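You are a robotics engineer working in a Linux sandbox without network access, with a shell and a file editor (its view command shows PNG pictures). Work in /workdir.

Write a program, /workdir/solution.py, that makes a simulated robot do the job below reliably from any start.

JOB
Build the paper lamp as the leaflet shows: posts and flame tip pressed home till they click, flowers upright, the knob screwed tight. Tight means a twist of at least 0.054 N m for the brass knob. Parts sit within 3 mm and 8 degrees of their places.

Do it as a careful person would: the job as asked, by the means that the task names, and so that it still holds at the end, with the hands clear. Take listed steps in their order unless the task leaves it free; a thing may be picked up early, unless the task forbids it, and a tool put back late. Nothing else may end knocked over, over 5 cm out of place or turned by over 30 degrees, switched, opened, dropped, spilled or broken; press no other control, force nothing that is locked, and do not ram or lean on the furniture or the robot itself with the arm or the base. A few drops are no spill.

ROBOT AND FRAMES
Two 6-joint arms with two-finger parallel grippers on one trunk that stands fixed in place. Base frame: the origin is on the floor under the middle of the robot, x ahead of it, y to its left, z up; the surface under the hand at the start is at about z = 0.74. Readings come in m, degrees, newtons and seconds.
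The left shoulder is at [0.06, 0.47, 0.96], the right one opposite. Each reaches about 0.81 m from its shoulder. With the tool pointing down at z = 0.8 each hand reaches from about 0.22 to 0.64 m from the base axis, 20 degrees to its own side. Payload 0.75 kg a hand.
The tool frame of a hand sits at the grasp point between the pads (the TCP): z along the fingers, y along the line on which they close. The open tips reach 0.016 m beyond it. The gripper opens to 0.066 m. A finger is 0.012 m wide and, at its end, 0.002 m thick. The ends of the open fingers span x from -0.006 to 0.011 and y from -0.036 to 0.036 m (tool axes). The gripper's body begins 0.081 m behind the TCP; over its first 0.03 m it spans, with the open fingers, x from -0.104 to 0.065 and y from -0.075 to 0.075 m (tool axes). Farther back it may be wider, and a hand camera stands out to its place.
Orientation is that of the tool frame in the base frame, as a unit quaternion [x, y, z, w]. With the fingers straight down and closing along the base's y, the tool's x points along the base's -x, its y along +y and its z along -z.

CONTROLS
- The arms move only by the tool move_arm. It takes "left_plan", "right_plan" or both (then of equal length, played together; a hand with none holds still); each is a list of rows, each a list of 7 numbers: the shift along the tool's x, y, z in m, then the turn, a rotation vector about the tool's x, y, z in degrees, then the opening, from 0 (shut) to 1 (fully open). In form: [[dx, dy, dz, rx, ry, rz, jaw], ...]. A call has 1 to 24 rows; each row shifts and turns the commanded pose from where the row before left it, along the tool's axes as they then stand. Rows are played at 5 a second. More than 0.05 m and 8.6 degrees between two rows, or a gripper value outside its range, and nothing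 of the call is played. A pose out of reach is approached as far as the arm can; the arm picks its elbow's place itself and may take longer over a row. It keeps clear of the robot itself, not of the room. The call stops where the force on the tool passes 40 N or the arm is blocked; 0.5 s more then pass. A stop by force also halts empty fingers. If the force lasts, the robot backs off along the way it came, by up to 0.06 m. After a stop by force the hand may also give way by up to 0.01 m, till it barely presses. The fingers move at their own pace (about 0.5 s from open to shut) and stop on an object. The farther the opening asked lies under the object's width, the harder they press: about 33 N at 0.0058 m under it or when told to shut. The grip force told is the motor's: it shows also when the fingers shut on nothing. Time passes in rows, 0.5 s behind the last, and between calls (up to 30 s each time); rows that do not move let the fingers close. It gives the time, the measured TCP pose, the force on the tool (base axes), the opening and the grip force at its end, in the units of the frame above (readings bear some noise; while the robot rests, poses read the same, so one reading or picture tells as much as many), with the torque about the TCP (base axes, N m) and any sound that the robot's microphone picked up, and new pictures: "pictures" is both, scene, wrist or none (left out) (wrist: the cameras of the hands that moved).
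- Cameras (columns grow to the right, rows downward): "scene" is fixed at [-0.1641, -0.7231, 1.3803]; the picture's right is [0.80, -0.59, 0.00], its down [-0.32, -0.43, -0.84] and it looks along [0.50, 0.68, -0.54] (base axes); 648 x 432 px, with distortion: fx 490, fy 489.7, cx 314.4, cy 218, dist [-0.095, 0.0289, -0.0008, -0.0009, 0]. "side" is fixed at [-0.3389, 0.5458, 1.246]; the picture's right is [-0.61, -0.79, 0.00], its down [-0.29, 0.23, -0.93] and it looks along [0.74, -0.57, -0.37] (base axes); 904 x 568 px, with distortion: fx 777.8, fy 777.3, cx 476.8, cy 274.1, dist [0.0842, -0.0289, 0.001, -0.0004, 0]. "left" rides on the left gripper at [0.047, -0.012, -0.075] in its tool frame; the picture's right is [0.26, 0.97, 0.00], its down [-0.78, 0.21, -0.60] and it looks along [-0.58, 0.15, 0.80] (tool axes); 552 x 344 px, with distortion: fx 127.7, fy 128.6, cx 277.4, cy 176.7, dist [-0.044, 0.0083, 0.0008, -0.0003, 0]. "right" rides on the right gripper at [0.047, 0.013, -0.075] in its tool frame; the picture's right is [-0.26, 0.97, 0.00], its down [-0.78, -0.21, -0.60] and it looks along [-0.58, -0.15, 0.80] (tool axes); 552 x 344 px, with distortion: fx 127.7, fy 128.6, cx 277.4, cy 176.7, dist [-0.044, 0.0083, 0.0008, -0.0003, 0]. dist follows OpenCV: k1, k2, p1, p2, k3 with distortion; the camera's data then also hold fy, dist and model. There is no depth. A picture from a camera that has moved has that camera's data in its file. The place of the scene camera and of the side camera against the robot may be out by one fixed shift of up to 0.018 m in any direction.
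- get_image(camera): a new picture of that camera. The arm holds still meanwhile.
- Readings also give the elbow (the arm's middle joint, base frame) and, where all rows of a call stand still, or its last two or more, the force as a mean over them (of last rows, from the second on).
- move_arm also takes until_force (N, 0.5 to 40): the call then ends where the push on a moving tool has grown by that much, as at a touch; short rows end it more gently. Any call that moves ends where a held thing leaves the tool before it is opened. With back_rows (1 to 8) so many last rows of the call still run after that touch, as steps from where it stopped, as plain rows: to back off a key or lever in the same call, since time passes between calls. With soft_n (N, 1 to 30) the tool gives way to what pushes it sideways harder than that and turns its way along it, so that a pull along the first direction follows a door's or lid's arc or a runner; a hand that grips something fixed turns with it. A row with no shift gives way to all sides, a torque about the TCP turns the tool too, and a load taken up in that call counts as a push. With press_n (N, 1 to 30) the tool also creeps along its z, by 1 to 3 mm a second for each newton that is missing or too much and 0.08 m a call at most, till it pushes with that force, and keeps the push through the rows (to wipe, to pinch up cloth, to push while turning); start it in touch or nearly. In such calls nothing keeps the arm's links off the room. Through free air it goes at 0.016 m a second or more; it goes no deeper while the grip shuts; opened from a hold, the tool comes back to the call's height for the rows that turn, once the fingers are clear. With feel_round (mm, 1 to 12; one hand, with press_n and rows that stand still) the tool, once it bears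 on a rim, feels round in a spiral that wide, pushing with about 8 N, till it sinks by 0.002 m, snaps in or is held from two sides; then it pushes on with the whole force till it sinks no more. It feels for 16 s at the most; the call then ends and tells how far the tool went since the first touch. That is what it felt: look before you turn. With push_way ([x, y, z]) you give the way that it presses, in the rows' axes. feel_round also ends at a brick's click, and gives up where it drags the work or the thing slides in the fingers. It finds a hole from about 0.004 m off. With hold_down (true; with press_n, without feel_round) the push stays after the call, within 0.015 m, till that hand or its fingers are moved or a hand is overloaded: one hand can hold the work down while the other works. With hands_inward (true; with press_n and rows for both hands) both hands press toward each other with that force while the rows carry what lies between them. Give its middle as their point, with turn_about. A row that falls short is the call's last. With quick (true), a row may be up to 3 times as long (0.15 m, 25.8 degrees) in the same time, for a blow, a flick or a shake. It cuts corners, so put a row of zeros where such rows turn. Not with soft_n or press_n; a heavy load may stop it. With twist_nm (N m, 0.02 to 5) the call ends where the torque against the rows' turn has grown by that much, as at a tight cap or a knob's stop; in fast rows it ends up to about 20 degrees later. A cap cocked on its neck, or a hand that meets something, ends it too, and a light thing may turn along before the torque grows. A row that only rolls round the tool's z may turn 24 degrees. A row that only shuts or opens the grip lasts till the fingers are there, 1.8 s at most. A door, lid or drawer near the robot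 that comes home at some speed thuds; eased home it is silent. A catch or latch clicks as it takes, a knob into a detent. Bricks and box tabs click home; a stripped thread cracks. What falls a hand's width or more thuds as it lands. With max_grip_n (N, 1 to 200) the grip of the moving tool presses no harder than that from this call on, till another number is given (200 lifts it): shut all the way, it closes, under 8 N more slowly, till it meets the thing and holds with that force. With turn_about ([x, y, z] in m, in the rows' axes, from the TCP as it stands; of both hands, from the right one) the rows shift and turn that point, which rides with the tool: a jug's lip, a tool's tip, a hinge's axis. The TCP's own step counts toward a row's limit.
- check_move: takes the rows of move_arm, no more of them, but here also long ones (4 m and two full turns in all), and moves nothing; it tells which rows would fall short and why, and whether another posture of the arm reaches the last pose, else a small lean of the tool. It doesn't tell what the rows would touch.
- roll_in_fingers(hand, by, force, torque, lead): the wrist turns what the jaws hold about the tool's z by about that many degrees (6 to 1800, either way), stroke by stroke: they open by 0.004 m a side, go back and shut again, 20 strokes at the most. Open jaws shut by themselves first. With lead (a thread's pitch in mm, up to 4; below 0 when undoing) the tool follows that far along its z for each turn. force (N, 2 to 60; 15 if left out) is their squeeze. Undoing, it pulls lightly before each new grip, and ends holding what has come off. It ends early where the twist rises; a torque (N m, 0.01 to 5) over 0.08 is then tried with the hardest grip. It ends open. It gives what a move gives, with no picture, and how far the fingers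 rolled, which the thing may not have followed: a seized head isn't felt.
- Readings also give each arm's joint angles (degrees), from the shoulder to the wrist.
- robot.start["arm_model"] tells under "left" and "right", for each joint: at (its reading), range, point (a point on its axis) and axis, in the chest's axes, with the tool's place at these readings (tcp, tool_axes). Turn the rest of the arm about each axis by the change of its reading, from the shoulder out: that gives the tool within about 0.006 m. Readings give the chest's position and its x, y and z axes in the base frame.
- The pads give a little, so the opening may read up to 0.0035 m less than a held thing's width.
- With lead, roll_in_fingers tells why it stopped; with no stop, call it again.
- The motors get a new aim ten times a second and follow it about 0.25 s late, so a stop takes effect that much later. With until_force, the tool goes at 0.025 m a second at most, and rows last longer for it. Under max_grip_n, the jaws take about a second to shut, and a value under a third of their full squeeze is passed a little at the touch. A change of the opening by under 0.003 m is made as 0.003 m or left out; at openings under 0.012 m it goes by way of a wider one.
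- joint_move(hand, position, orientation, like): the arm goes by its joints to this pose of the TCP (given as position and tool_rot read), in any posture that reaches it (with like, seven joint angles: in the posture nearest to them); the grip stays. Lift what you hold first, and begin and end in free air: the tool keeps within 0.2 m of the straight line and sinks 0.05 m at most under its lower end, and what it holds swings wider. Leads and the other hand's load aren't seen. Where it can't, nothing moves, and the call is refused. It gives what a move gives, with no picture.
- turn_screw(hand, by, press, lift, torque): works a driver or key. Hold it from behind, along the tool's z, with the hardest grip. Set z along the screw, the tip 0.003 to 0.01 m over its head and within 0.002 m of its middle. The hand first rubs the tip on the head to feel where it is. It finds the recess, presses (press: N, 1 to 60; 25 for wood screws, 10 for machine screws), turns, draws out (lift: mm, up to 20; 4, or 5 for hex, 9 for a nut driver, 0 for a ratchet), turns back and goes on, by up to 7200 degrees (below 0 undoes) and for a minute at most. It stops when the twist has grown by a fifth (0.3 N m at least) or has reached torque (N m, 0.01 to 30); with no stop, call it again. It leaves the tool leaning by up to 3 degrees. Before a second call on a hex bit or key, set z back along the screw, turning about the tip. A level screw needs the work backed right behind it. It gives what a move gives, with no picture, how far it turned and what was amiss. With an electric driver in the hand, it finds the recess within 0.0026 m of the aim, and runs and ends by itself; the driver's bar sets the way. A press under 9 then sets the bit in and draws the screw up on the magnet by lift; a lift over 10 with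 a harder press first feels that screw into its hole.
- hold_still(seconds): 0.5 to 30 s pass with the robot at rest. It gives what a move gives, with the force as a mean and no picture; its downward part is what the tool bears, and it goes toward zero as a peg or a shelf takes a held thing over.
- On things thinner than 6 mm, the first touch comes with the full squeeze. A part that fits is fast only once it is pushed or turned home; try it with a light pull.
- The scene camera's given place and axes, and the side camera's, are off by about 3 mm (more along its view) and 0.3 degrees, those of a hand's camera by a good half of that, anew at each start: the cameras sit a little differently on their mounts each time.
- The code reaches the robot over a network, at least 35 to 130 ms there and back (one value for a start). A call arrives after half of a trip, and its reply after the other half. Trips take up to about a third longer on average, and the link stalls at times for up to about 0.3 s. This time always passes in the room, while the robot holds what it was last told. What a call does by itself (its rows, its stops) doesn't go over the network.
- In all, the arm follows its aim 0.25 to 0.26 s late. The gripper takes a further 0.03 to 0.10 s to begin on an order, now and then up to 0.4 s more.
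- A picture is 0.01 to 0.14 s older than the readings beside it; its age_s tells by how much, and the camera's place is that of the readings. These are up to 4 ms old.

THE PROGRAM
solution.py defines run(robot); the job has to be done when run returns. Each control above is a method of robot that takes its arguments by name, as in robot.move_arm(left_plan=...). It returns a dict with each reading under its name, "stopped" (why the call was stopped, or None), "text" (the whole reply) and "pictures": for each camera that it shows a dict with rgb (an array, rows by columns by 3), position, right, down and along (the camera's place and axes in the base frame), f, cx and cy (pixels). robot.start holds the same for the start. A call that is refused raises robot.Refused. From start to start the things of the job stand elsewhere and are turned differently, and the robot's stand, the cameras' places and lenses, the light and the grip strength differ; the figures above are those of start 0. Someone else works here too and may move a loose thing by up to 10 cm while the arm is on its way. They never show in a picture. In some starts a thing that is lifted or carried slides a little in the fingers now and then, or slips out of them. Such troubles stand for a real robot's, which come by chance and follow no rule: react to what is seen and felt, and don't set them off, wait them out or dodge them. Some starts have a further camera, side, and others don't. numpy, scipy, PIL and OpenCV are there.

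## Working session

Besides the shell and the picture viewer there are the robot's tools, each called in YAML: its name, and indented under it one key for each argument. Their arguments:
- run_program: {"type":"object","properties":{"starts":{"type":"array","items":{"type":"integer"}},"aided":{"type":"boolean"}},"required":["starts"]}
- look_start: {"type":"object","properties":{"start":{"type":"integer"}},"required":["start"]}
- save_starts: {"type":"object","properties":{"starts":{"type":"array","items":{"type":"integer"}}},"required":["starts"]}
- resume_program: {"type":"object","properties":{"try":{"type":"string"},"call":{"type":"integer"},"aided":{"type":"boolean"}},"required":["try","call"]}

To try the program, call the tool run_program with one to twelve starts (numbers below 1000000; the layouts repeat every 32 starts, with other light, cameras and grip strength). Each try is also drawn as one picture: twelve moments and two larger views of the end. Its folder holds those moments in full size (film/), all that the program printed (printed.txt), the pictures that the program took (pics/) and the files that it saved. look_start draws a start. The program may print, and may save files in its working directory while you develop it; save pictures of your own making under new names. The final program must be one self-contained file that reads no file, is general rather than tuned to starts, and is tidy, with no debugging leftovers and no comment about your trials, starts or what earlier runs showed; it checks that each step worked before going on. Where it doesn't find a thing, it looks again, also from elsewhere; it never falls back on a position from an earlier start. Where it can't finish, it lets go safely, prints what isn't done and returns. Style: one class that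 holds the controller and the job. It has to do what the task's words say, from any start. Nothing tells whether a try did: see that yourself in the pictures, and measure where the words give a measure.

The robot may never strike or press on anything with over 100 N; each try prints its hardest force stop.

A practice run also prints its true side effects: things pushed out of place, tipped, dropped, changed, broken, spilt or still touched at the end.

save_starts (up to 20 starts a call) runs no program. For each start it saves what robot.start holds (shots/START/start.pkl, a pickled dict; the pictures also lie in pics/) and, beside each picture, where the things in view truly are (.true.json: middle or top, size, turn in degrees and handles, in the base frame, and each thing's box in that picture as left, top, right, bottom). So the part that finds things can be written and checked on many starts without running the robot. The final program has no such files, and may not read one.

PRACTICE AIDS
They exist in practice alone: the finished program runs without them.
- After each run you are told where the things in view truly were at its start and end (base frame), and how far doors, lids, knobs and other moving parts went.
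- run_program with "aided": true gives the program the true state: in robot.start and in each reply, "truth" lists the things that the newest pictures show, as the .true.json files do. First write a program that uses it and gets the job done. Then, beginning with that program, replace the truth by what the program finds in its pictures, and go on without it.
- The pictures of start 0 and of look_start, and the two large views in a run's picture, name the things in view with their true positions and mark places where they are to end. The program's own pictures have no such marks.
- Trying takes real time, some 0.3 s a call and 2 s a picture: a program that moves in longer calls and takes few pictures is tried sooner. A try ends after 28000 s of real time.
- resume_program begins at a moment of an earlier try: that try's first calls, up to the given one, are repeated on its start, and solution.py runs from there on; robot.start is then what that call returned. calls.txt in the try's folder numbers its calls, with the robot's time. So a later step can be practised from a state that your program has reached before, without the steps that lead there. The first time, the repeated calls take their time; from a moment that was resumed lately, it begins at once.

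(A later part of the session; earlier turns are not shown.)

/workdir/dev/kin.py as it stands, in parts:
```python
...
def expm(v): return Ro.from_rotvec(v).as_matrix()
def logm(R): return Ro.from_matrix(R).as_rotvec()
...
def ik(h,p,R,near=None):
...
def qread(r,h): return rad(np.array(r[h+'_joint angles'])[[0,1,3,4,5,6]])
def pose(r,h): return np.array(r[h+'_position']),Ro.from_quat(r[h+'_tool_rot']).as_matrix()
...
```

View /workdir/pics/a.png

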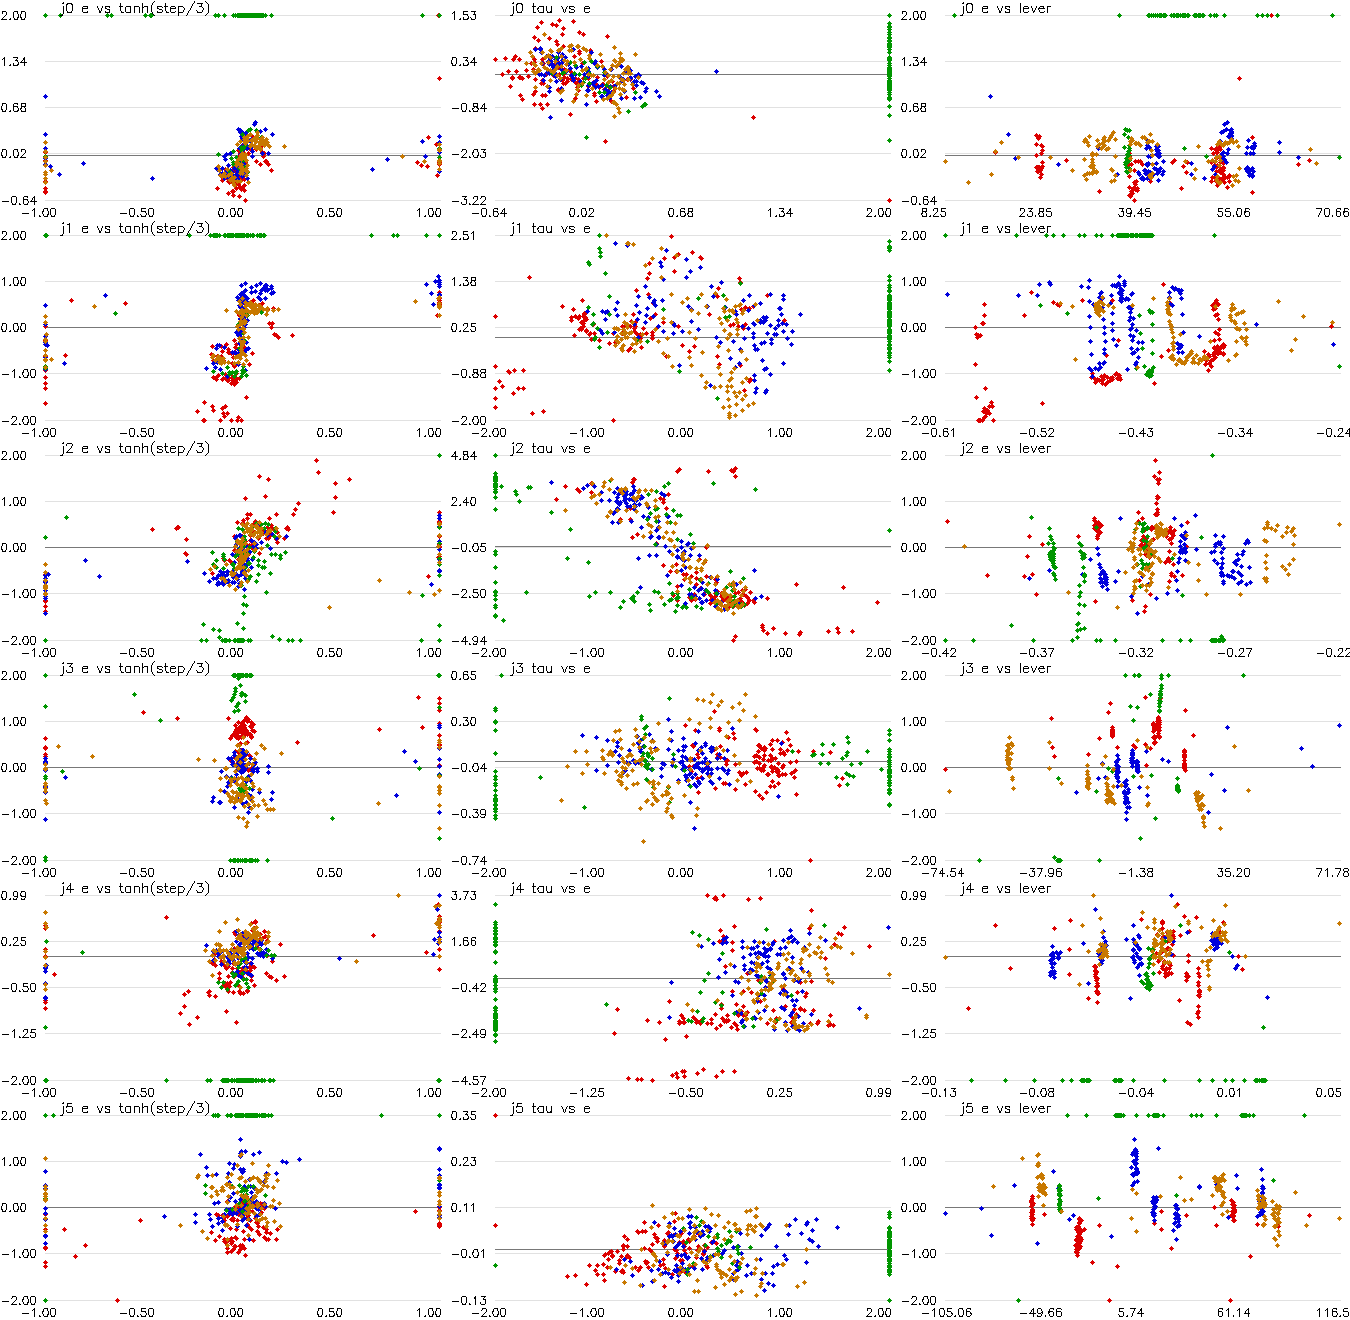

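```bash
cd /workdir; cat > dev/t3.py <<'E'
import sys;sys.path.insert(0,'/workdir/dev')
from kin import *
import pickle
np.set_printoptions(precision=2,suppress=True,linewidth=200,floatmode='fixed',sign=' ')
log=pickle.load(open(f'runs/005_start19/log.pkl','rb'))
prev=None;n=0
for h,p,R,r,q in log:
    if h!='right': continue
    qq=qread(r,h); pm,Rm=pose(r,h)
    qc=ik(h,p,R,qq); qm=ik(h,pm,Rm,qq)
    n+=1
    if prev is not None and n<40: print('e',deg(qc-qq),'dq',np.clip(deg(qq-prev),-9,9),'dp',(pm-p)*1000,np.array(r[h+'_contact_force']),np.array(r[h+'_moment']),r['time_s'])
    prev=qq
log=pickle.load(open(f'runs/005_start19/log.pkl','rb'))
for h,p,R,r,q in log:
    if h=='left' and q is not None:
        pm,Rm=pose(r,h)
        if np.linalg.norm(pm-p)>0.02: print(p,R[:,2],r['text'][-400:],qread(r,h));break
E
python3 dev/t3.py
```

```text
e [-0.21 -0.79  0.54 -0.37 -0.16  0.16] dq [ 0.00  0.00  0.10 -0.20 -0.10  0.00] dp [ 0.59  3.04 -2.98] [ 8.70  6.90 -0.50] [-0.21  0.19 -0.09] 138.5
e [-0.08 -0.73  0.43 -0.36  0.01  0.22] dq [ 0.00 -0.40  0.30  0.00  0.00  0.00] dp [ 1.29  2.22 -2.84] [ 8.70  6.80 -0.10] [ 0.03 -0.07 -0.01] 139.3
e [ 0.04 -0.68  0.53 -0.34  0.09  0.28] dq [ 0.00 -0.40  0.10  0.00  0.10  0.00] dp [ 2.19  1.70 -2.40] [ 8.70  6.50 -1.30] [ 0.12 -0.18  0.12] 140.1
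e [ 0.16 -0.72  0.42 -0.33  0.17  0.24] dq [ 0.00 -0.30  0.30  0.00  0.10  0.10] dp [ 2.40  1.18 -2.86] [ 8.50  5.40 -1.60] [ 0.11 -0.19  0.11] 140.8
e [ 0.19 -0.76  0.41 -0.31  0.26  0.21] dq [ 0.10 -0.30  0.20  0.00  0.10  0.10] dp [ 2.40  0.86 -3.12] [ 7.90  4.70 -1.50] [ 0.13 -0.17  0.08] 141.6
e [ 0.22 -0.70  0.30 -0.19  0.34  0.17] dq [ 0.10 -0.40  0.30 -0.10  0.10  0.10] dp [ 2.21  0.95 -3.68] [ 8.90  5.80 -0.60] [ 0.15 -0.19  0.10] 142.4
e [ 0.25 -0.65  0.29 -0.18  0.23  0.23] dq [ 0.10 -0.40  0.20  0.00  0.30  0.00] dp [ 2.01  0.83 -2.64] [ 8.80  5.60 -1.80] [ 0.12 -0.18  0.12] 143.2
e [ 0.15 -0.63  0.45 -0.28  0.17  0.22] dq [ 0.40  0.00  0.00  0.00  0.00  0.40] dp [ 2.15  1.21 -2.40] [ 7.80  5.30  0.10] [ 0.12 -0.07  0.05] 143.9
e [ 0.15 -0.61  0.30 -0.38  0.11  0.11] dq [ 0.30  0.00  0.30  0.00  0.00  0.50] dp [ 1.29  0.89 -2.65] [ 7.50  5.30 -1.10] [ 0.17 -0.04  0.02] 144.7
e [ 0.25 -0.59  0.35 -0.48  0.05  0.20] dq [ 0.20  0.00  0.10  0.00  0.00  0.30] dp [ 1.34  0.87 -2.21] [ 7.90  5.10 -0.40] [ 0.08  0.05  0.03] 145.5
e [ 0.25 -0.57  0.41 -0.47 -0.01  0.19] dq [ 0.30  0.00  0.10 -0.10  0.00  0.40] dp [ 1.18  0.65 -2.16] [ 7.00  4.90  0.60] [ 0.03  0.10 -0.03] 146.3
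e [ 0.25 -0.55  0.25 -0.47 -0.07  0.28] dq [ 0.30  0.00  0.30 -0.10  0.00  0.30] dp [ 1.02  0.13 -2.42] [ 8.50  5.90  0.20] [-0.04  0.15 -0.10] 147.0
e [ 0.25 -0.52  0.30 -0.47 -0.03  0.17] dq [ 0.30  0.00  0.10 -0.10 -0.10  0.50] dp [ 1.36  0.31 -2.18] [ 6.70  4.70  0.50] [-0.10  0.27 -0.12] 147.8
e [ 0.16 -0.81  0.37 -0.37  0.16  0.13] dq [ 0.30  0.00  0.10 -0.10  0.00  0.20] dp [ 2.04  1.35 -3.08] [ 8.40  5.40 -0.60] [ 0.19 -0.04  0.03] 148.6
e [ 0.18 -0.71  0.25 -0.38  0.34  0.10] dq [ 0.20 -0.40  0.30  0.00  0.00  0.20] dp [ 1.51  1.30 -3.19] [ 8.50  5.70 -1.50] [ 0.26 -0.11  0.07] 149.4
e [ 0.19 -0.80  0.32 -0.38  0.32  0.06] dq [ 0.20 -0.20  0.10  0.00  0.20  0.20] dp [ 1.89  1.54 -3.30] [ 8.10  6.10 -1.20] [ 0.27 -0.08  0.04] 150.1
e [ 0.21 -0.59  0.28 -0.39  0.31  0.13] dq [ 0.20 -0.50  0.20  0.00  0.20  0.10] dp [ 1.36  1.08 -2.91] [ 8.30  6.20 -0.60] [ 0.25 -0.09  0.05] 150.9
e [ 0.33 -0.68  0.25 -0.39  0.40  0.20] dq [ 0.10 -0.20  0.20  0.00  0.10  0.10] dp [ 2.23  1.12 -3.42] [ 7.90  6.40 -0.80] [ 0.24 -0.07  0.02] 151.7
e [ 0.15 -0.67  0.31 -0.39  0.29  0.17] dq [ 0.40 -0.30  0.10  0.00  0.30  0.20] dp [ 1.71  1.57 -2.92] [ 8.10  6.70 -0.60] [ 0.27 -0.09  0.01] 152.5
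e [-0.01 -0.70  0.38 -0.32  0.19 -0.07] dq [ 0.00 -0.30  0.10  0.00  0.20  0.00] dp [ 1.23  2.26 -2.87] [ 7.20  5.70 -1.50] [ 0.21 -0.12  0.10] 153.2
e [-0.17 -0.73  0.44 -0.25  0.20 -0.21] dq [ 0.00 -0.30  0.10  0.00  0.10 -0.10] dp [ 1.15  3.14 -2.21] [ 7.80  6.60 -0.80] [ 0.18 -0.14  0.06] 154.0
e [-0.23 -0.65  0.29 -0.18  0.30 -0.25] dq [-0.10 -0.40  0.30  0.00  0.00 -0.20] dp [ 0.57  3.33 -2.75] [ 8.20  6.80 -1.60] [ 0.10 -0.12  0.07] 154.8
e [-0.29 -0.58  0.25 -0.11  0.31 -0.30] dq [-0.10 -0.40  0.20  0.00  0.10 -0.20] dp [ 0.40  3.82 -2.59] [ 7.80  7.70 -1.10] [ 0.13 -0.16  0.11] 155.6
e [-0.25 -0.61  0.30 -0.04  0.31 -0.24] dq [-0.20 -0.30  0.10  0.00  0.10 -0.30] dp [ 0.82  3.61 -2.53] [ 8.20  6.30 -0.80] [ 0.09 -0.18  0.14] 156.3
e [-0.22 -0.64  0.25 -0.07  0.32 -0.19] dq [-0.20 -0.30  0.20  0.10  0.10 -0.30] dp [ 0.84  3.29 -2.77] [ 7.80  5.90 -0.90] [ 0.13 -0.20  0.10] 157.1
e [ 0.08 -0.24 -0.12 -0.75  0.77  0.38] dq [-9.00 -9.00  9.00  9.00  6.60 -9.00] dp [ 1.44  2.21 -1.70] [ 7.20  3.00 -0.70] [ 0.01 -0.23  0.01] 158.9
e [ 0.11  0.56  0.25 -0.73  0.45 -0.09] dq [ 9.00  4.10  9.00 -9.00 -9.00  9.00] dp [ 0.90  2.05  2.99] [ 2.20  0.40  2.80] [ 0.19  0.08  0.09] 160.9
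e [-0.08  0.47 -0.67  0.48  0.04 -0.31] dq [ 9.00  9.00 -9.00  9.00  9.00 -9.00] dp [-0.71 -2.79  0.61] [-4.10 -8.60 -1.30] [ 0.15 -0.12  0.12] 163.4
e [-0.14  0.21 -0.90 -0.45  0.56  0.38] dq [-9.00 -9.00  9.00  9.00 -8.30 -9.00] dp [-3.25  0.50 -3.22] [-4.90  0.20 -4.30] [-0.12 -0.10  0.00] 166.2
e [-0.09  0.44 -0.48  0.38 -0.01 -0.02] dq [ 9.00  9.00 -9.00 -4.90 -9.00  9.00] dp [-1.65 -2.14  0.57] [-5.40 -6.80  2.00] [-0.08  0.23  0.07] 168.9
e [-0.25 -0.69  0.53 -0.80  0.12  0.83] dq [-9.00 -9.00  9.00 -9.00  9.00  9.00] dp [ 1.07  4.33 -1.41] [ 7.70  4.30 -4.20] [ 0.17 -0.09 -0.02] 171.3
e [-0.25 -0.59  0.43 -0.80  0.12  0.73] dq [ 0.00 -0.10  0.10  0.00  0.00  0.10] dp [ 0.47  3.73 -1.61] [ 7.60  4.70 -3.20] [ 0.17 -0.14 -0.07] 173.9
e [-0.03 -0.30  0.12 -0.75  0.18  0.69] dq [ 0.00  0.00  0.00 -0.10  0.00  0.30] dp [-0.12  1.68 -1.29] [ 3.40  0.60 -3.10] [ 0.22 -0.17  0.00] 174.7
e [ 0.10 -0.01 -0.19 -0.71  0.24  0.55] dq [ 0.10  0.00  0.00 -0.10  0.00  0.40] dp [-1.11  0.33 -0.97] [-1.70 -1.50 -1.60] [ 0.13 -0.05 -0.01] 175.5
e [ 0.12  0.28 -0.50 -0.67  0.30  0.61] dq [ 0.20  0.00  0.00 -0.10  0.00  0.20] dp [-2.10 -0.82 -0.55] [-4.90 -2.80  0.40] [ 0.04  0.08 -0.08] 176.2
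e [ 0.15  0.37 -0.62 -0.72  0.36  0.66] dq [ 0.20  0.20 -0.20  0.00  0.00  0.20] dp [-2.29 -0.77 -0.53] [-6.40 -4.90 -0.20] [ 0.24 -0.10 -0.01] 177.0
e [ 0.17  0.46 -0.54 -0.67  0.33  0.61] dq [ 0.20  0.20 -0.40 -0.10  0.10  0.30] dp [-2.59 -0.62 -0.01] [-7.20 -4.40  0.10] [ 0.22 -0.14  0.02] 177.8
e [ 0.18  0.36 -0.56 -0.72  0.39  0.56] dq [ 0.20  0.40 -0.30  0.00  0.00  0.30] dp [-2.58 -0.77 -0.68] [-6.00 -5.20  0.20] [ 0.14 -0.04 -0.04] 178.6
[ 0.34 -0.12  1.02] [ 0.28 -0.63 -0.72] .0, -0.011, -0.004]
right_contact_force: [1.9, -5.2, 0.3]
right_moment: [0.58, -0.02, 0.15]
right_width: 0.0646
right_finger_force: 0.1
right_joint angles: [50.1, 12.8, 0.0, 83.2, -0.4, 85.2, 50.3]
right_elbow: [0.1398, -0.3739, 1.2391]
left joints allow a turn about the tool's z of: [0.0, -180.0]
chest position: [0.0, 0.0001, 0.9601]
chest axes: [[1.0, 0.0, 0.0], [0.0, 1.0, 0.0], [0.0, 0.0, 1.0]] [ 1.06  0.49  1.17  0.06  0.85 -0.11]
```

```bash
cd /workdir; cat > dev/vis.py <<'E'
import numpy as np,cv2
from kin import *
class Cam:
    def __init__(s,pic):
        s.rgb=pic['rgb']; s.p=np.array(pic['position'],float)
        U,_,V=np.linalg.svd(np.c_[pic['right'],pic['down'],pic['along']]); s.R=U@V
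        s.f=np.array([pic['f'],pic['fy']]); s.c=np.array([pic['cx'],pic['cy']]); s.d=np.array(pic['dist'],float)
        s.h,s.w=s.rgb.shape[:2]
    def dist(s,xy):
        x,y=xy[...,0],xy[...,1]; k1,k2,p1,p2,k3=s.d; r=x*x+y*y; g=1+r*(k1+r*(k2+r*k3))
        return np.stack([x*g+2*p1*x*y+p2*(r+2*x*x),y*g+p1*(r+2*y*y)+2*p2*x*y],-1)
    def pix(s,C):
        z=C[...,2:]; xy=C[...,:2]/np.maximum(z,1e-4)
        uv=s.dist(np.clip(xy,-4,4))*s.f+s.c
        return np.where(z>1e-4,uv,-1e3)
    def proj(s,P): return s.pix((np.asarray(P,float)-s.p)@s.R)
    def rays(s,uv):
        t=(np.asarray(uv,float)-s.c)/s.f; xy=t.copy()
        for i in range(30): xy+=0.6*(t-s.dist(xy))
        return np.concatenate([xy,np.ones_like(xy[...,:1])],-1)
    def hit(s,uv,z):
        d=s.rays(uv)@s.R.T; return s.p+d*((z-s.p[2])/d[...,2:])
    def sample(s,P,img=None):
        uv=s.proj(P).astype(np.float32)
        return cv2.remap(s.rgb if img is None else img,uv[...,0],uv[...,1],cv2.INTER_CUBIC)
def topgrid(B,z,u=(-0.22,0.12),v=(-0.52,0.48),res=0.001):
    U,V=np.meshgrid(np.arange(u[1],u[0],-res),np.arange(v[1],v[0],-res),indexing='ij')
    return np.stack([U+B[0],V+B[1],np.full_like(U,z)],-1)
E
cat > dev/t4.py <<'E'
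import sys;sys.path.insert(0,'/workdir/dev')
from vis import *
import pickle
out=[]
for s,c,B in [(2,'scene',(0.47,0.05)),(9,'scene',(0.57,0.05)),(2,'right',(0.47,0.05))]:
    d=pickle.load(open(f'shots/{s}/start.pkl','rb'))
    cam=Cam(d['pictures'][c]); im=cam.sample(topgrid(B,0.748,res=0.001/1.5))
    for v in np.arange(-0.44,0.441,0.04): cv2.circle(im,(int(round((0.48-v)*1500)),int(round((0.12+0.155)*1500))),2,(255,0,0),-1)
    for u in np.arange(-0.155,0.086,0.02): cv2.circle(im,(int(round((0.48-0.44)*1500)),int(round((0.12-u)*1500))),2,(255,0,0),-1)
    out.append(im[30:-40])
cv2.imwrite('pics/a.png',np.vstack(out)[...,::-1])
E
python3 dev/t4.py
```

```text
(no output)
```

View /workdir/pics/a.png

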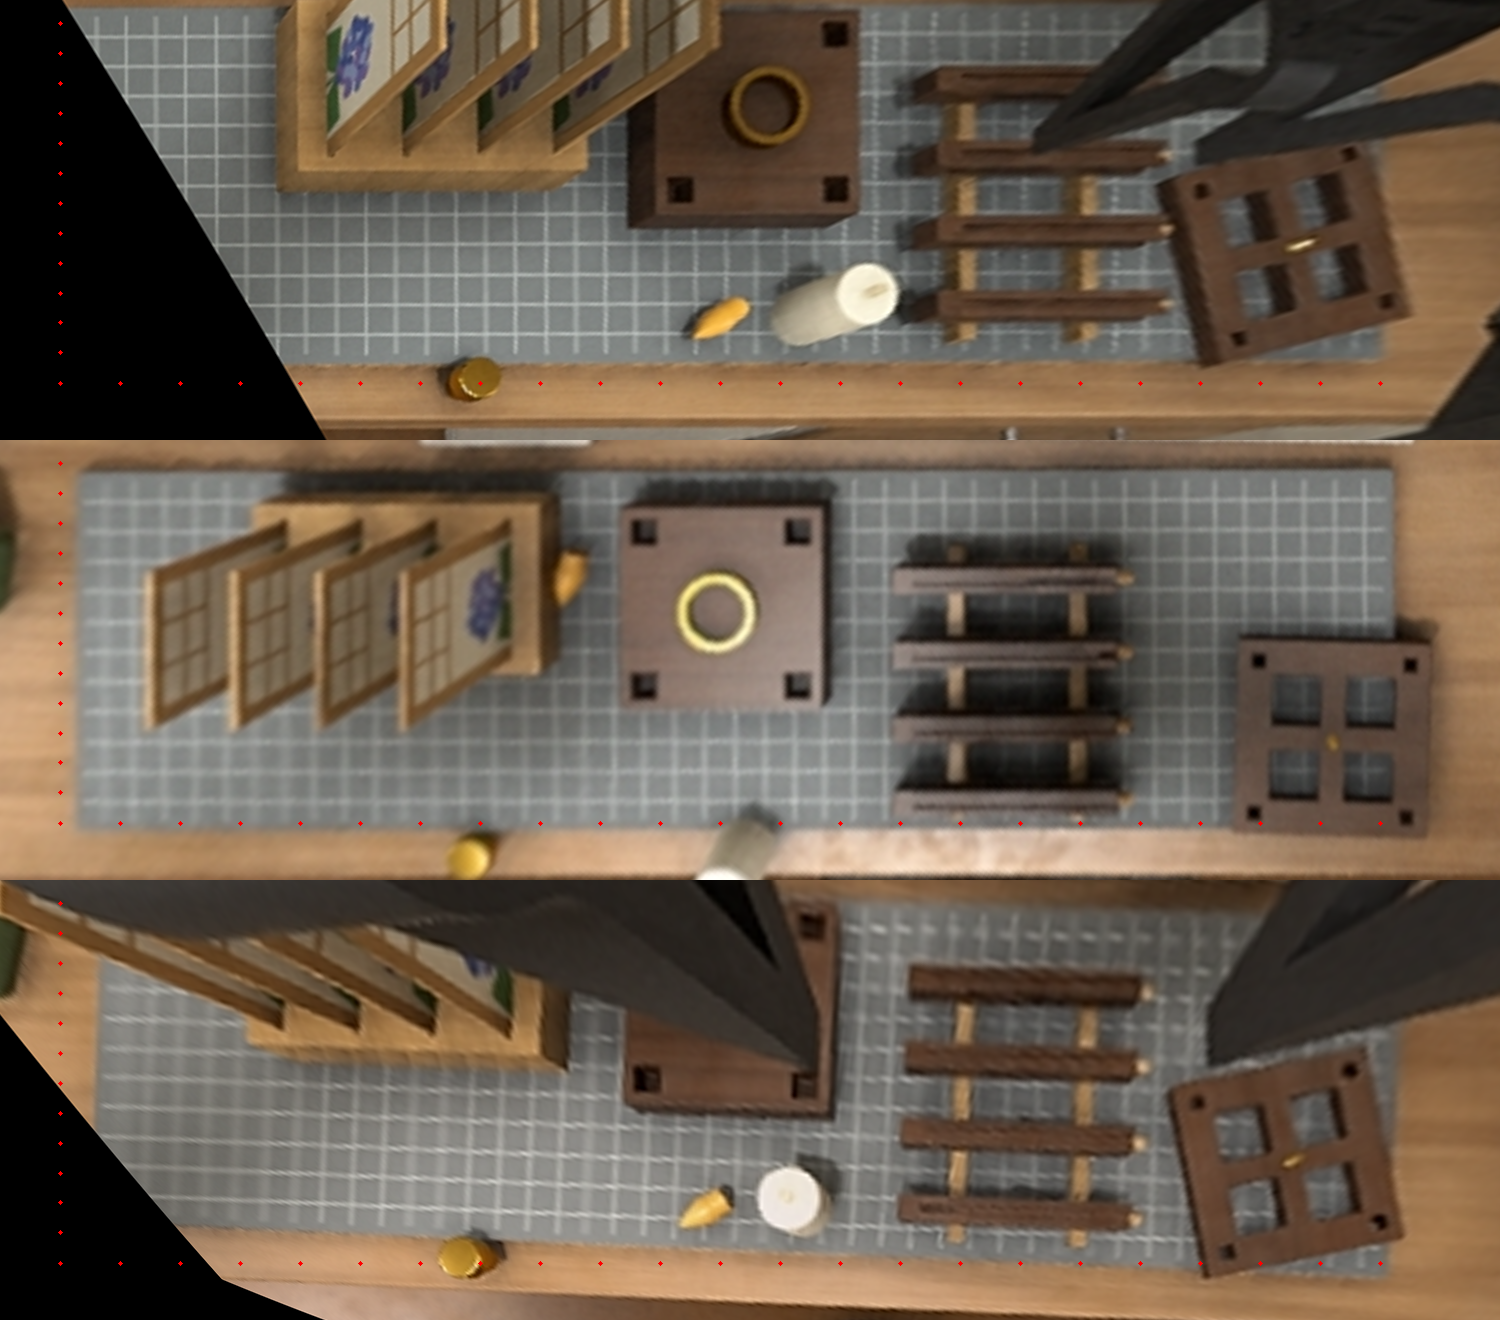

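```bash
cd /workdir; cat > dev/loc.py <<'E'
from vis import *
MAT_Z=0.748; PITCH=0.02
def ridges(cam,sig=1.1):
    f=cam.rgb.astype(np.float32)
    L=np.log(f.mean(2)+12)
    g=cv2.GaussianBlur(L,(0,0),sig)
    d=lambda a,b:cv2.Sobel(g,cv2.CV_32F,a,b,ksize=3)
    gx,gy,xx,yy,xy=d(1,0)/8,d(0,1)/8,d(2,0)/4,d(0,2)/4,d(1,1)/4
    m=(xx+yy)/2; q=np.hypot((xx-yy)/2,xy); lo=m-q; hi=m+q
    c=cv2.GaussianBlur(f,(0,0),1.5); sat=(c.max(2)-c.min(2))/(c.max(2)+8)
    ok=(lo<-0.004)&(np.abs(hi)<-0.45*lo)&(sat<0.25)&(c.mean(2)>35)
    ok[:3]=ok[-3:]=False; ok[:,:3]=ok[:,-3:]=False
    y,x=np.nonzero(ok)
    s=lambda a:cv2.GaussianBlur(a,(0,0),1.5)[y,x]
    w=(lo<0)*1.
    a=0.5*np.arctan2(-2*s((xy*w).astype(np.float32)),-s(((xx-yy)*w).astype(np.float32)))
    n=np.c_[np.cos(a),np.sin(a)]
    t=-(gx[y,x]*n[:,0]+gy[y,x]*n[:,1])/lo[y,x]
    k=(np.abs(t[:,None]*n)<0.6).all(1)
    uv=np.c_[x,y][k]+(t[:,None]*n)[k]; n=n[k]
    r=cam.rays(uv); r2=cam.rays(uv+n[:,::-1]*[1,-1]); r3=cam.rays(uv+n)
    N=np.cross(r,r2); N/=np.linalg.norm(N,axis=1)[:,None]
    nr=np.linalg.norm(r,axis=1)[:,None]
    px=np.abs((r3*N).sum(1))/nr[:,0]
    return dict(uv=uv,r=r/nr,N=N,px=px,s=-lo[y,x][k])
def onmat(rg,p,R,B,margin):
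    d=rg['r']@R.T; P=p+d*((MAT_Z-p[2])/np.minimum(d[:,2:],-1e-3))-B
    return (np.abs(P[:,0]+0.035)<0.12+margin)&(np.abs(P[:,1])<0.44+margin)&(d[:,2]<-0.2)
def level(rg,p,R,B):
    k=onmat(rg,p,R,B,0.04); N=rg['N'][k]
    for s in (0.12,0.08,0.05,0.04,0.03,0.025,0.025,0.025):
        W=N@R.T; ax=(np.abs(W[:,1])<np.abs(W[:,0]))*1; E=np.eye(3)[ax]
        e=(W*E).sum(1); J=np.cross(W,E); w=1/(1+(e/s)**2)**2
        R=expm(-np.linalg.solve(J.T@(J*w[:,None])+np.eye(3)*1.,J.T@(w*e)))@R
    return R
def phase(rg,p,R,B,span=0.03):
    k=onmat(rg,p,R,B,0.02); W=rg['N'][k]@R.T; d=rg['r'][k]@R.T
    t=d[:,:2]/-d[:,2:]; out=[]
    hs=p[2]-MAT_Z+np.arange(-span,span,0.0005)
    for a in (0,1):
        m=(np.abs(W[:,1-a])<0.08)&(np.abs(t[:,a])<1.6)
        out.append(np.exp(2j*np.pi*hs[:,None]*t[m,a]/PITCH).sum(1))
    i=np.argmax(np.abs(out[0])+np.abs(out[1]))
    q=np.array([B[0]-0.035-np.angle(out[0][i])/2/np.pi*PITCH,B[1]-np.angle(out[1][i])/2/np.pi*PITCH])
    q+=np.round((p[:2]-q)/PITCH)*PITCH
    return np.r_[q,MAT_Z+hs[i]]
def gridfit(rg,p,R,B,scales=(3,2,1.5,1,0.7,0.5,0.4,0.4,0.4)):
    O=np.array([B[0]-0.035,B[1]])
    for s in scales:
        k=np.nonzero(onmat(rg,p,R,B,-0.006))[0]
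        W=rg['N'][k]@R.T; d=rg['r'][k]@R.T
        a=(np.abs(W[:,0])<np.abs(W[:,1]))*1
        good=np.abs(W[np.arange(len(k)),1-a])<0.12
        k,a,d=k[good],a[good],d[good]; i=np.arange(len(k))
        P=p+d*((MAT_Z-p[2])/d[:,2:])
        line=np.round((P[i,a]-O[a])/PITCH)*PITCH+O[a]
        V=np.zeros((len(k),3)); V[i,a]=line-p[a]; V[:,2]=MAT_Z-p[2]
        D=np.linalg.norm(V,axis=1); n=np.cross(np.eye(3)[1-a],V/D[:,None])
        px=rg['px'][k]
        e=(n*d).sum(1)/px
        rho=np.linalg.norm(P-p,axis=1)
        J=np.c_[n/rho[:,None],np.cross(d,n)]/px[:,None]
        gap=PITCH*np.abs(n[i,a])/rho/px
        w=1/(1+(e/s)**2)**2*(gap>3.5)
        H=J.T@(J*w[:,None])+np.diag([1e3]*3+[10]*3)
        x=-np.linalg.solve(H,J.T@(w*e)); p=p+x[:3]; R=expm(x[3:])@R
    inl=(np.abs(e)<0.7)&(gap>3.5)
    return p,R,dict(n=inl.sum(),tot=(gap>3.5).sum(),rms=np.sqrt((e[inl]**2).mean()) if inl.any() else 9,H=H,k=k[inl],e=e[inl],J=J[inl],a=a[inl])
E
cat > dev/t5.py <<'E'
import sys;sys.path.insert(0,'/workdir/dev')
from loc import *
import pickle,time
np.set_printoptions(precision=1,suppress=True,linewidth=200,floatmode='fixed',sign=' ')
res=[]
for run,B in [('004_start2',(0.47,0.05,0)),('005_start14',(0.42,0,0)),('005_start19',(0.42,-0.1,0))]:
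  B=np.array(B)
  log=pickle.load(open(f'runs/{run}/log.pkl','rb'))
  for h,p,R,r,q in log:
    if q is None: continue
    cam=Cam(q['pictures'][h]); t=time.time()
    rg=ridges(cam); pm,Rm=pose(r,h)
    R1=level(rg,cam.p,cam.R,B); p1=pm+R1@cam.R.T@(cam.p-pm)
    p2=phase(rg,p1,R1,B)
    p3,R3,inf=gridfit(rg,p2,R1,B)
    dR=R3@cam.R.T; tcp=p3+dR@(pm-cam.p)
    sd=np.sqrt(np.diag(np.linalg.inv(inf['H'])))*0.3
    if run!='005_start14': print(h[0],deg(qread(r,h)).round().astype(int),'n',inf['n'],inf['tot'],'%.2f'%inf['rms'],'rot',deg(logm(dR)),'tcp',(tcp-pm)*1000,'lvl%.1f'%np.linalg.norm(deg(logm(R3@R1.T))),'sd %.2f'%(sd[:3].max()*1000),'%.2f'%(time.time()-t))
    res.append(dict(run=run,h=h,q=qread(r,h),pm=pm,Rm=Rm,cp=cam.p,cR=cam.R,p=p3,R=R3,n=inf['n'],tot=inf['tot'],cmd=(p,R)))
pickle.dump(res,open('dev/res5.pkl','wb'))
E
python3 dev/t5.py
```

```text
l [ 24 -11 110   0  81  24] n 340 696 0.34 rot [-8.2  7.5 -4.6] tcp [-14.8  -2.6   0.5] lvl2.0 sd 1.19 0.06
r [ 42  27  71   0  81  43] n 637 1880 0.37 rot [ 5.3  2.4  3.1] tcp [-9.2  5.9 -2.7] lvl2.3 sd 0.52 0.06
r [ 42  32  79   0  68  42] n 1961 2485 0.26 rot [ 0.5  0.3  2.3] tcp [-1.0  3.9  3.0] lvl2.2 sd 0.12 0.06
r [ 42  36  82   0  61  42] n 1957 2693 0.31 rot [ 0.5  0.3  2.2] tcp [-1.0  3.6  2.8] lvl1.7 sd 0.08 0.06
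r [ 47  45  68   0  67  47] n 2628 3228 0.33 rot [ 0.5  0.3  2.3] tcp [-0.9  3.3  2.7] lvl1.3 sd 0.05 0.06
r [ 35  31  97   0  53  35] n 1961 2752 0.29 rot [ 0.5  0.2  2.1] tcp [-0.5  4.3  2.6] lvl1.8 sd 0.05 0.06
r [ 35  30  97   0  54 -55] n 2271 2679 0.26 rot [ 0.4  0.2  2.1] tcp [-4.6 -1.8  2.2] lvl0.8 sd 0.06 0.06
r [  23   28  110   47   39 -104] n 2020 2514 0.32 rot [-0.2 -1.1  2.0] tcp [-3.2 -4.5  1.1] lvl1.4 sd 0.04 0.06
r [ 24  23 110   1  48 -66] n 1240 1551 0.26 rot [ 0.9  0.2  2.0] tcp [-4.3 -0.8  2.0] lvl1.1 sd 0.10 0.05
r [  24   23  109    1   49   23] n 1644 1960 0.27 rot [ 0.7  0.1  2.2] tcp [-1.4  3.8  2.2] lvl1.9 sd 0.07 0.05
r [ 46  38  72   1  70  45] n 2216 2639 0.27 rot [ 0.6  0.2  2.4] tcp [-1.2  3.4  2.7] lvl2.6 sd 0.09 0.06
r [ 49  66  18   0  96  49] n 2721 3113 0.29 rot [ 0.5  0.4  2.5] tcp [-0.2  4.0  2.5] lvl3.0 sd 0.09 0.06
r [ 49  66  27   0  88  49] n 2574 3417 0.32 rot [ 0.6  0.4  2.5] tcp [-0.8  4.2  1.5] lvl2.1 sd 0.05 0.07
r [ 57  43  69   0  69  57] n 1731 2041 0.27 rot [ 0.6  0.2  2.3] tcp [-0.5  4.5  3.1] lvl1.7 sd 0.08 0.06
r [  38    4  107    0   68   38] n 628 899 0.31 rot [ 1.8  1.6  2.6] tcp [-16.8  -0.1   8.5] lvl2.6 sd 0.42 0.05
l [  43    9  110    0   61   42] n 796 1376 0.31 rot [-1.3  4.5 -4.0] tcp [-2.2 -8.9  7.7] lvl2.1 sd 0.30 0.05
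l [  44   20  117    0   43   43] n 1414 1678 0.27 rot [ 1.4 -0.9 -3.5] tcp [ 3.1  0.6 -2.4] lvl2.3 sd 0.07 0.05
l [ 54  35  89   0  56  53] n 1389 2172 0.32 rot [ 0.5 -0.8 -3.4] tcp [ 1.6  0.4  2.0] lvl2.0 sd 0.12 0.06
l [ 54  26  77   0  79  53] n 826 1366 0.31 rot [-1.2  3.1 -3.1] tcp [ -2.7 -10.5  10.6] lvl1.0 sd 0.40 0.06
l [ 27  24  77   0  79  28] n 2003 2548 0.28 rot [ 1.3 -2.5 -2.2] tcp [-23.2 -14.4   2.7] lvl6.9 sd 0.39 0.06
l [ 27  27  80   0  73  28] n 2513 2690 0.25 rot [ 2.2 -1.0 -2.6] tcp [-17.9   1.7  -1.7] lvl3.9 sd 0.18 0.06
l [ 37   9 101  12  57 -40] n 2065 2256 0.24 rot [ 3.6 -1.5 -1.8] tcp [ 1.0  0.7 -3.7] lvl2.5 sd 0.27 0.06
l [46 30 62 -5 82 24] n 979 2622 0.34 rot [-2.7  0.1  1.0] tcp [ -8.9   7.6 -19.6] lvl1.2 sd 0.37 0.06
l [ 71  28  72 -32  79  80] n 1048 2027 0.34 rot [ 4.7  0.3  0.1] tcp [ 4.2 -9.8 -1.2] lvl1.1 sd 0.49 0.06
l [ 50  10  91   2  70 -19] n 1838 2038 0.24 rot [ 3.3 -2.3 -0.9] tcp [  4.7 -38.1  -2.5] lvl6.8 sd 0.35 0.06
l [61 28 67  3 49 -6] n 771 949 0.25 rot [ 3.0 -2.4 -0.7] tcp [21.9 -2.6 -4.8] lvl4.0 sd 0.46 0.05
l [ 50  19  72   1  89 -26] n 1572 1678 0.24 rot [ 3.5 -2.5 -0.2] tcp [-15.2 -18.6  -2.1] lvl4.5 sd 0.47 0.06
l [ 48   3 102 -33  55  64] n 534 563 0.14 rot [ 4.5 -3.2 -0.2] tcp [-17.1  -7.6   3.1] lvl3.7 sd 0.90 0.05
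l [ 52   1 107  -2  45   2] n 768 2019 0.30 rot [-5.1  0.3 -2.5] tcp [ -2.5   6.8 -23.6] lvl2.1 sd 0.59 0.06
l [ 51  17  77 -18  70  47] n 657 974 0.36 rot [ 1.1 -0.9 -1.0] tcp [-9.5  8.4 12.7] lvl3.0 sd 1.19 0.05
l [ 46   6  92 -14  68  36] n 917 1709 0.36 rot [-6.5  0.7 -1.3] tcp [-19.8  -9.4  13.0] lvl3.8 sd 0.58 0.06
l [ 36   9  88   8  60 -36] n 773 897 0.23 rot [ 3.8 -0.5 -0.9] tcp [ 45.6 -20.9  -5.1] lvl11.5 sd 1.09 0.06
l [51 31 66 -6 79 33] n 1614 3369 0.31 rot [-1.0 -2.5 -0.2] tcp [-14.7  -2.1  -6.4] lvl4.0 sd 0.26 0.07
l [ 40   5 102   6  54  -9] n 1360 2566 0.36 rot [-1.5 -4.2 -1.3] tcp [ -6.8 -19.3   2.9] lvl2.6 sd 0.42 0.06
l [ 70  13  84 -34  72  68] n 639 1616 0.29 rot [-0.9 -0.1 -1.2] tcp [-10.9  -6.6  -8.5] lvl3.2 sd 0.58 0.06
l [ 59  -6 131 -62  41  96] n 635 905 0.31 rot [ 0.3 -3.1 -3.2] tcp [-14.3   2.9   9.8] lvl4.6 sd 0.43 0.05
l [46 22 68 -3 78 -5] n 885 1958 0.34 rot [-4.5 -3.3  1.1] tcp [ 15.9  -5.5 -26.1] lvl3.8 sd 0.81 0.06
l [59 27 67 -5 86 39] n 601 1267 0.33 rot [-7.5  3.6 -1.6] tcp [ -6.6 -12.1   5.5] lvl1.7 sd 0.71 0.06
l [ 58  16  86 -17  45  17] n 963 1102 0.25 rot [ 2.9 -2.8 -0.8] tcp [ 2.1 -2.6  0.1] lvl2.5 sd 0.30 0.05
l [44 19 75 -3 90 12] n 980 1788 0.34 rot [-2.8 -2.2  0.0] tcp [-14.2  -6.5  10.1] lvl4.3 sd 0.88 0.06
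l [ 45   5 108  36  37 -64] n 952 1020 0.21 rot [ 3.2 -1.5 -2.4] tcp [14.8 -3.6 -5.8] lvl3.5 sd 0.45 0.06
l [43 18 69 -8 95 63] n 1184 1218 0.22 rot [ 3.7 -2.1  0.1] tcp [ 4.4  5.1  2.3] lvl1.9 sd 0.69 0.06
l [ 58  17  85 -12  75  66] n 1545 2138 0.28 rot [ 4.1  0.8 -0.8] tcp [ 1.3 -1.5  2.4] lvl2.0 sd 0.42 0.06
l [ 10 -19 109  -4  94   9] n 79 169 0.39 rot [-25.1  12.0  -3.9] tcp [-0.5  3.5 37.6] lvl1.9 sd 7.24 0.05
r [ 38   5 111 -21  54  71] n 1936 2215 0.26 rot [-1.8 -3.4  4.1] tcp [ 0.7 -7.2  6.4] lvl1.6 sd 0.16 0.06
r [ 17 -15 126   0  62   0] n 649 1399 0.34 rot [ 9.9  0.9  3.9] tcp [-1.8 -6.7  6.4] lvl2.3 sd 0.94 0.06
r [ 42 -11 146 -73  37 116] n 1545 1775 0.27 rot [-0.9 -1.3  5.8] tcp [-5.8 -0.1  5.1] lvl0.3 sd 0.10 0.05
r [ 67  21  95 -36  62  98] n 2318 2535 0.27 rot [ 0.1 -3.0  4.4] tcp [-4.6 -2.3  8.5] lvl2.2 sd 0.11 0.06
r [  8 -19 135  38  54 -78] n 1507 1762 0.26 rot [-3.6 -2.8  2.4] tcp [-5.6 18.1 -2.9] lvl3.1 sd 0.20 0.06
r [ 50  21 108  33  25 -40] n 1589 1731 0.25 rot [-0.4 -4.2  3.6] tcp [-8.5  7.2  2.7] lvl1.1 sd 0.10 0.05
r [ 32   4 128 -12  37  46] n 2447 2869 0.29 rot [-1.3 -3.0  4.8] tcp [ 0.1 -8.5  4.5] lvl1.3 sd 0.08 0.06
r [28 14 96 -2 68 33] n 1757 2081 0.23 rot [-2.2 -3.7  3.4] tcp [-19.0   6.0   3.0] lvl3.8 sd 0.21 0.06
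r [  16    1  133    1   43    2] n 1662 2611 0.33 rot [-0.3 -1.4  4.8] tcp [ 3.5  1.8  5.6] lvl0.9 sd 0.11 0.06
r [ 66  23 102 -36  45  92] n 3836 4091 0.28 rot [ 0.4 -3.0  5.0] tcp [-9.0 -2.0  7.6] lvl2.9 sd 0.06 0.07
r [ 48  13  92   0  70   2] n 1172 2447 0.30 rot [ 3.6  2.3  2.7] tcp [24.3 11.8 -4.2] lvl4.8 sd 0.56 0.06
r [48 26 77 -9 70 51] n 1836 2118 0.27 rot [-0.8 -4.1  3.3] tcp [-21.5  -9.4   5.5] lvl3.8 sd 0.18 0.05
r [ 52   3 122 -49  40  79] n 1439 1607 0.27 rot [-0.5 -2.4  5.1] tcp [-5.8 -1.9  7.0] lvl2.7 sd 0.14 0.05
r [ 20  -5 123 -12  44  29] n 1635 1806 0.23 rot [-2.9 -3.3  4.0] tcp [-20.7   9.6   6.2] lvl5.6 sd 0.25 0.06
r [ 46  10 100 -15  58  54] n 1867 2207 0.30 rot [-0.9 -3.9  3.8] tcp [-1.2 -8.6  6.1] lvl2.7 sd 0.17 0.06
r [ 51   4 108  -3  27   0] n 979 1012 0.22 rot [-0.3 -4.3  3.5] tcp [ 11.3   9.9   6.6] lvl3.0 sd 0.36 0.05
r [ 25  -4 112 -12  52  27] n 1204 1530 0.26 rot [-3.6 -2.5  3.4] tcp [-35.9  -6.8   6.1] lvl10.1 sd 0.49 0.05
r [ 50  16 115 -31  23  45] n 1276 3440 0.33 rot [ 4.0 -2.5  5.4] tcp [ -6.2   3.0 -16.5] lvl0.4 sd 0.09 0.06
r [ 32  16 105  18  40 -49] n 1580 1711 0.26 rot [-1.7 -3.8  3.4] tcp [ 15.3 -14.5   1.9] lvl4.9 sd 0.15 0.06
r [ 41   8 124 -12  42  75] n 1821 2022 0.28 rot [-0.5 -3.0  4.9] tcp [ 0.7 -8.8  4.1] lvl0.4 sd 0.09 0.06
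r [ 12   5 130  27  30 -61] n 2437 3036 0.31 rot [-3.0 -2.9  4.1] tcp [-4.9  3.8  1.5] lvl2.4 sd 0.09 0.07
r [ 48  15  99 -16  53  51] n 1887 2255 0.30 rot [-0.7 -4.0  4.0] tcp [-23.2  -7.7   6.3] lvl4.3 sd 0.14 0.06
r [ 16 -20 119   0  81  16] n 240 421 0.32 rot [ 21.4  14.8   4.6] tcp [33.0  2.7 -1.8] lvl8.5 sd 1.87 0.05
r [ 63   6 123 -46  33  78] n 1382 3290 0.35 rot [ 1.9  1.2  5.7] tcp [ 0.1 -7.1  5.7] lvl0.8 sd 0.17 0.06
r [ 63  24 125 -84  23 121] n 2348 2835 0.26 rot [ 0.0 -0.7  5.9] tcp [ 1.7 -1.2  2.9] lvl1.3 sd 0.04 0.06
r [ 63  27 125 -90  23 127] n 1934 2337 0.27 rot [-0.0 -0.2  6.0] tcp [ 1.4 -1.3  2.4] lvl1.2 sd 0.03 0.06
r [ 62  15 124 -60  26  94] n 2957 3246 0.28 rot [ 0.3 -1.8  5.8] tcp [-13.9  -0.9   5.5] lvl3.3 sd 0.05 0.06
```

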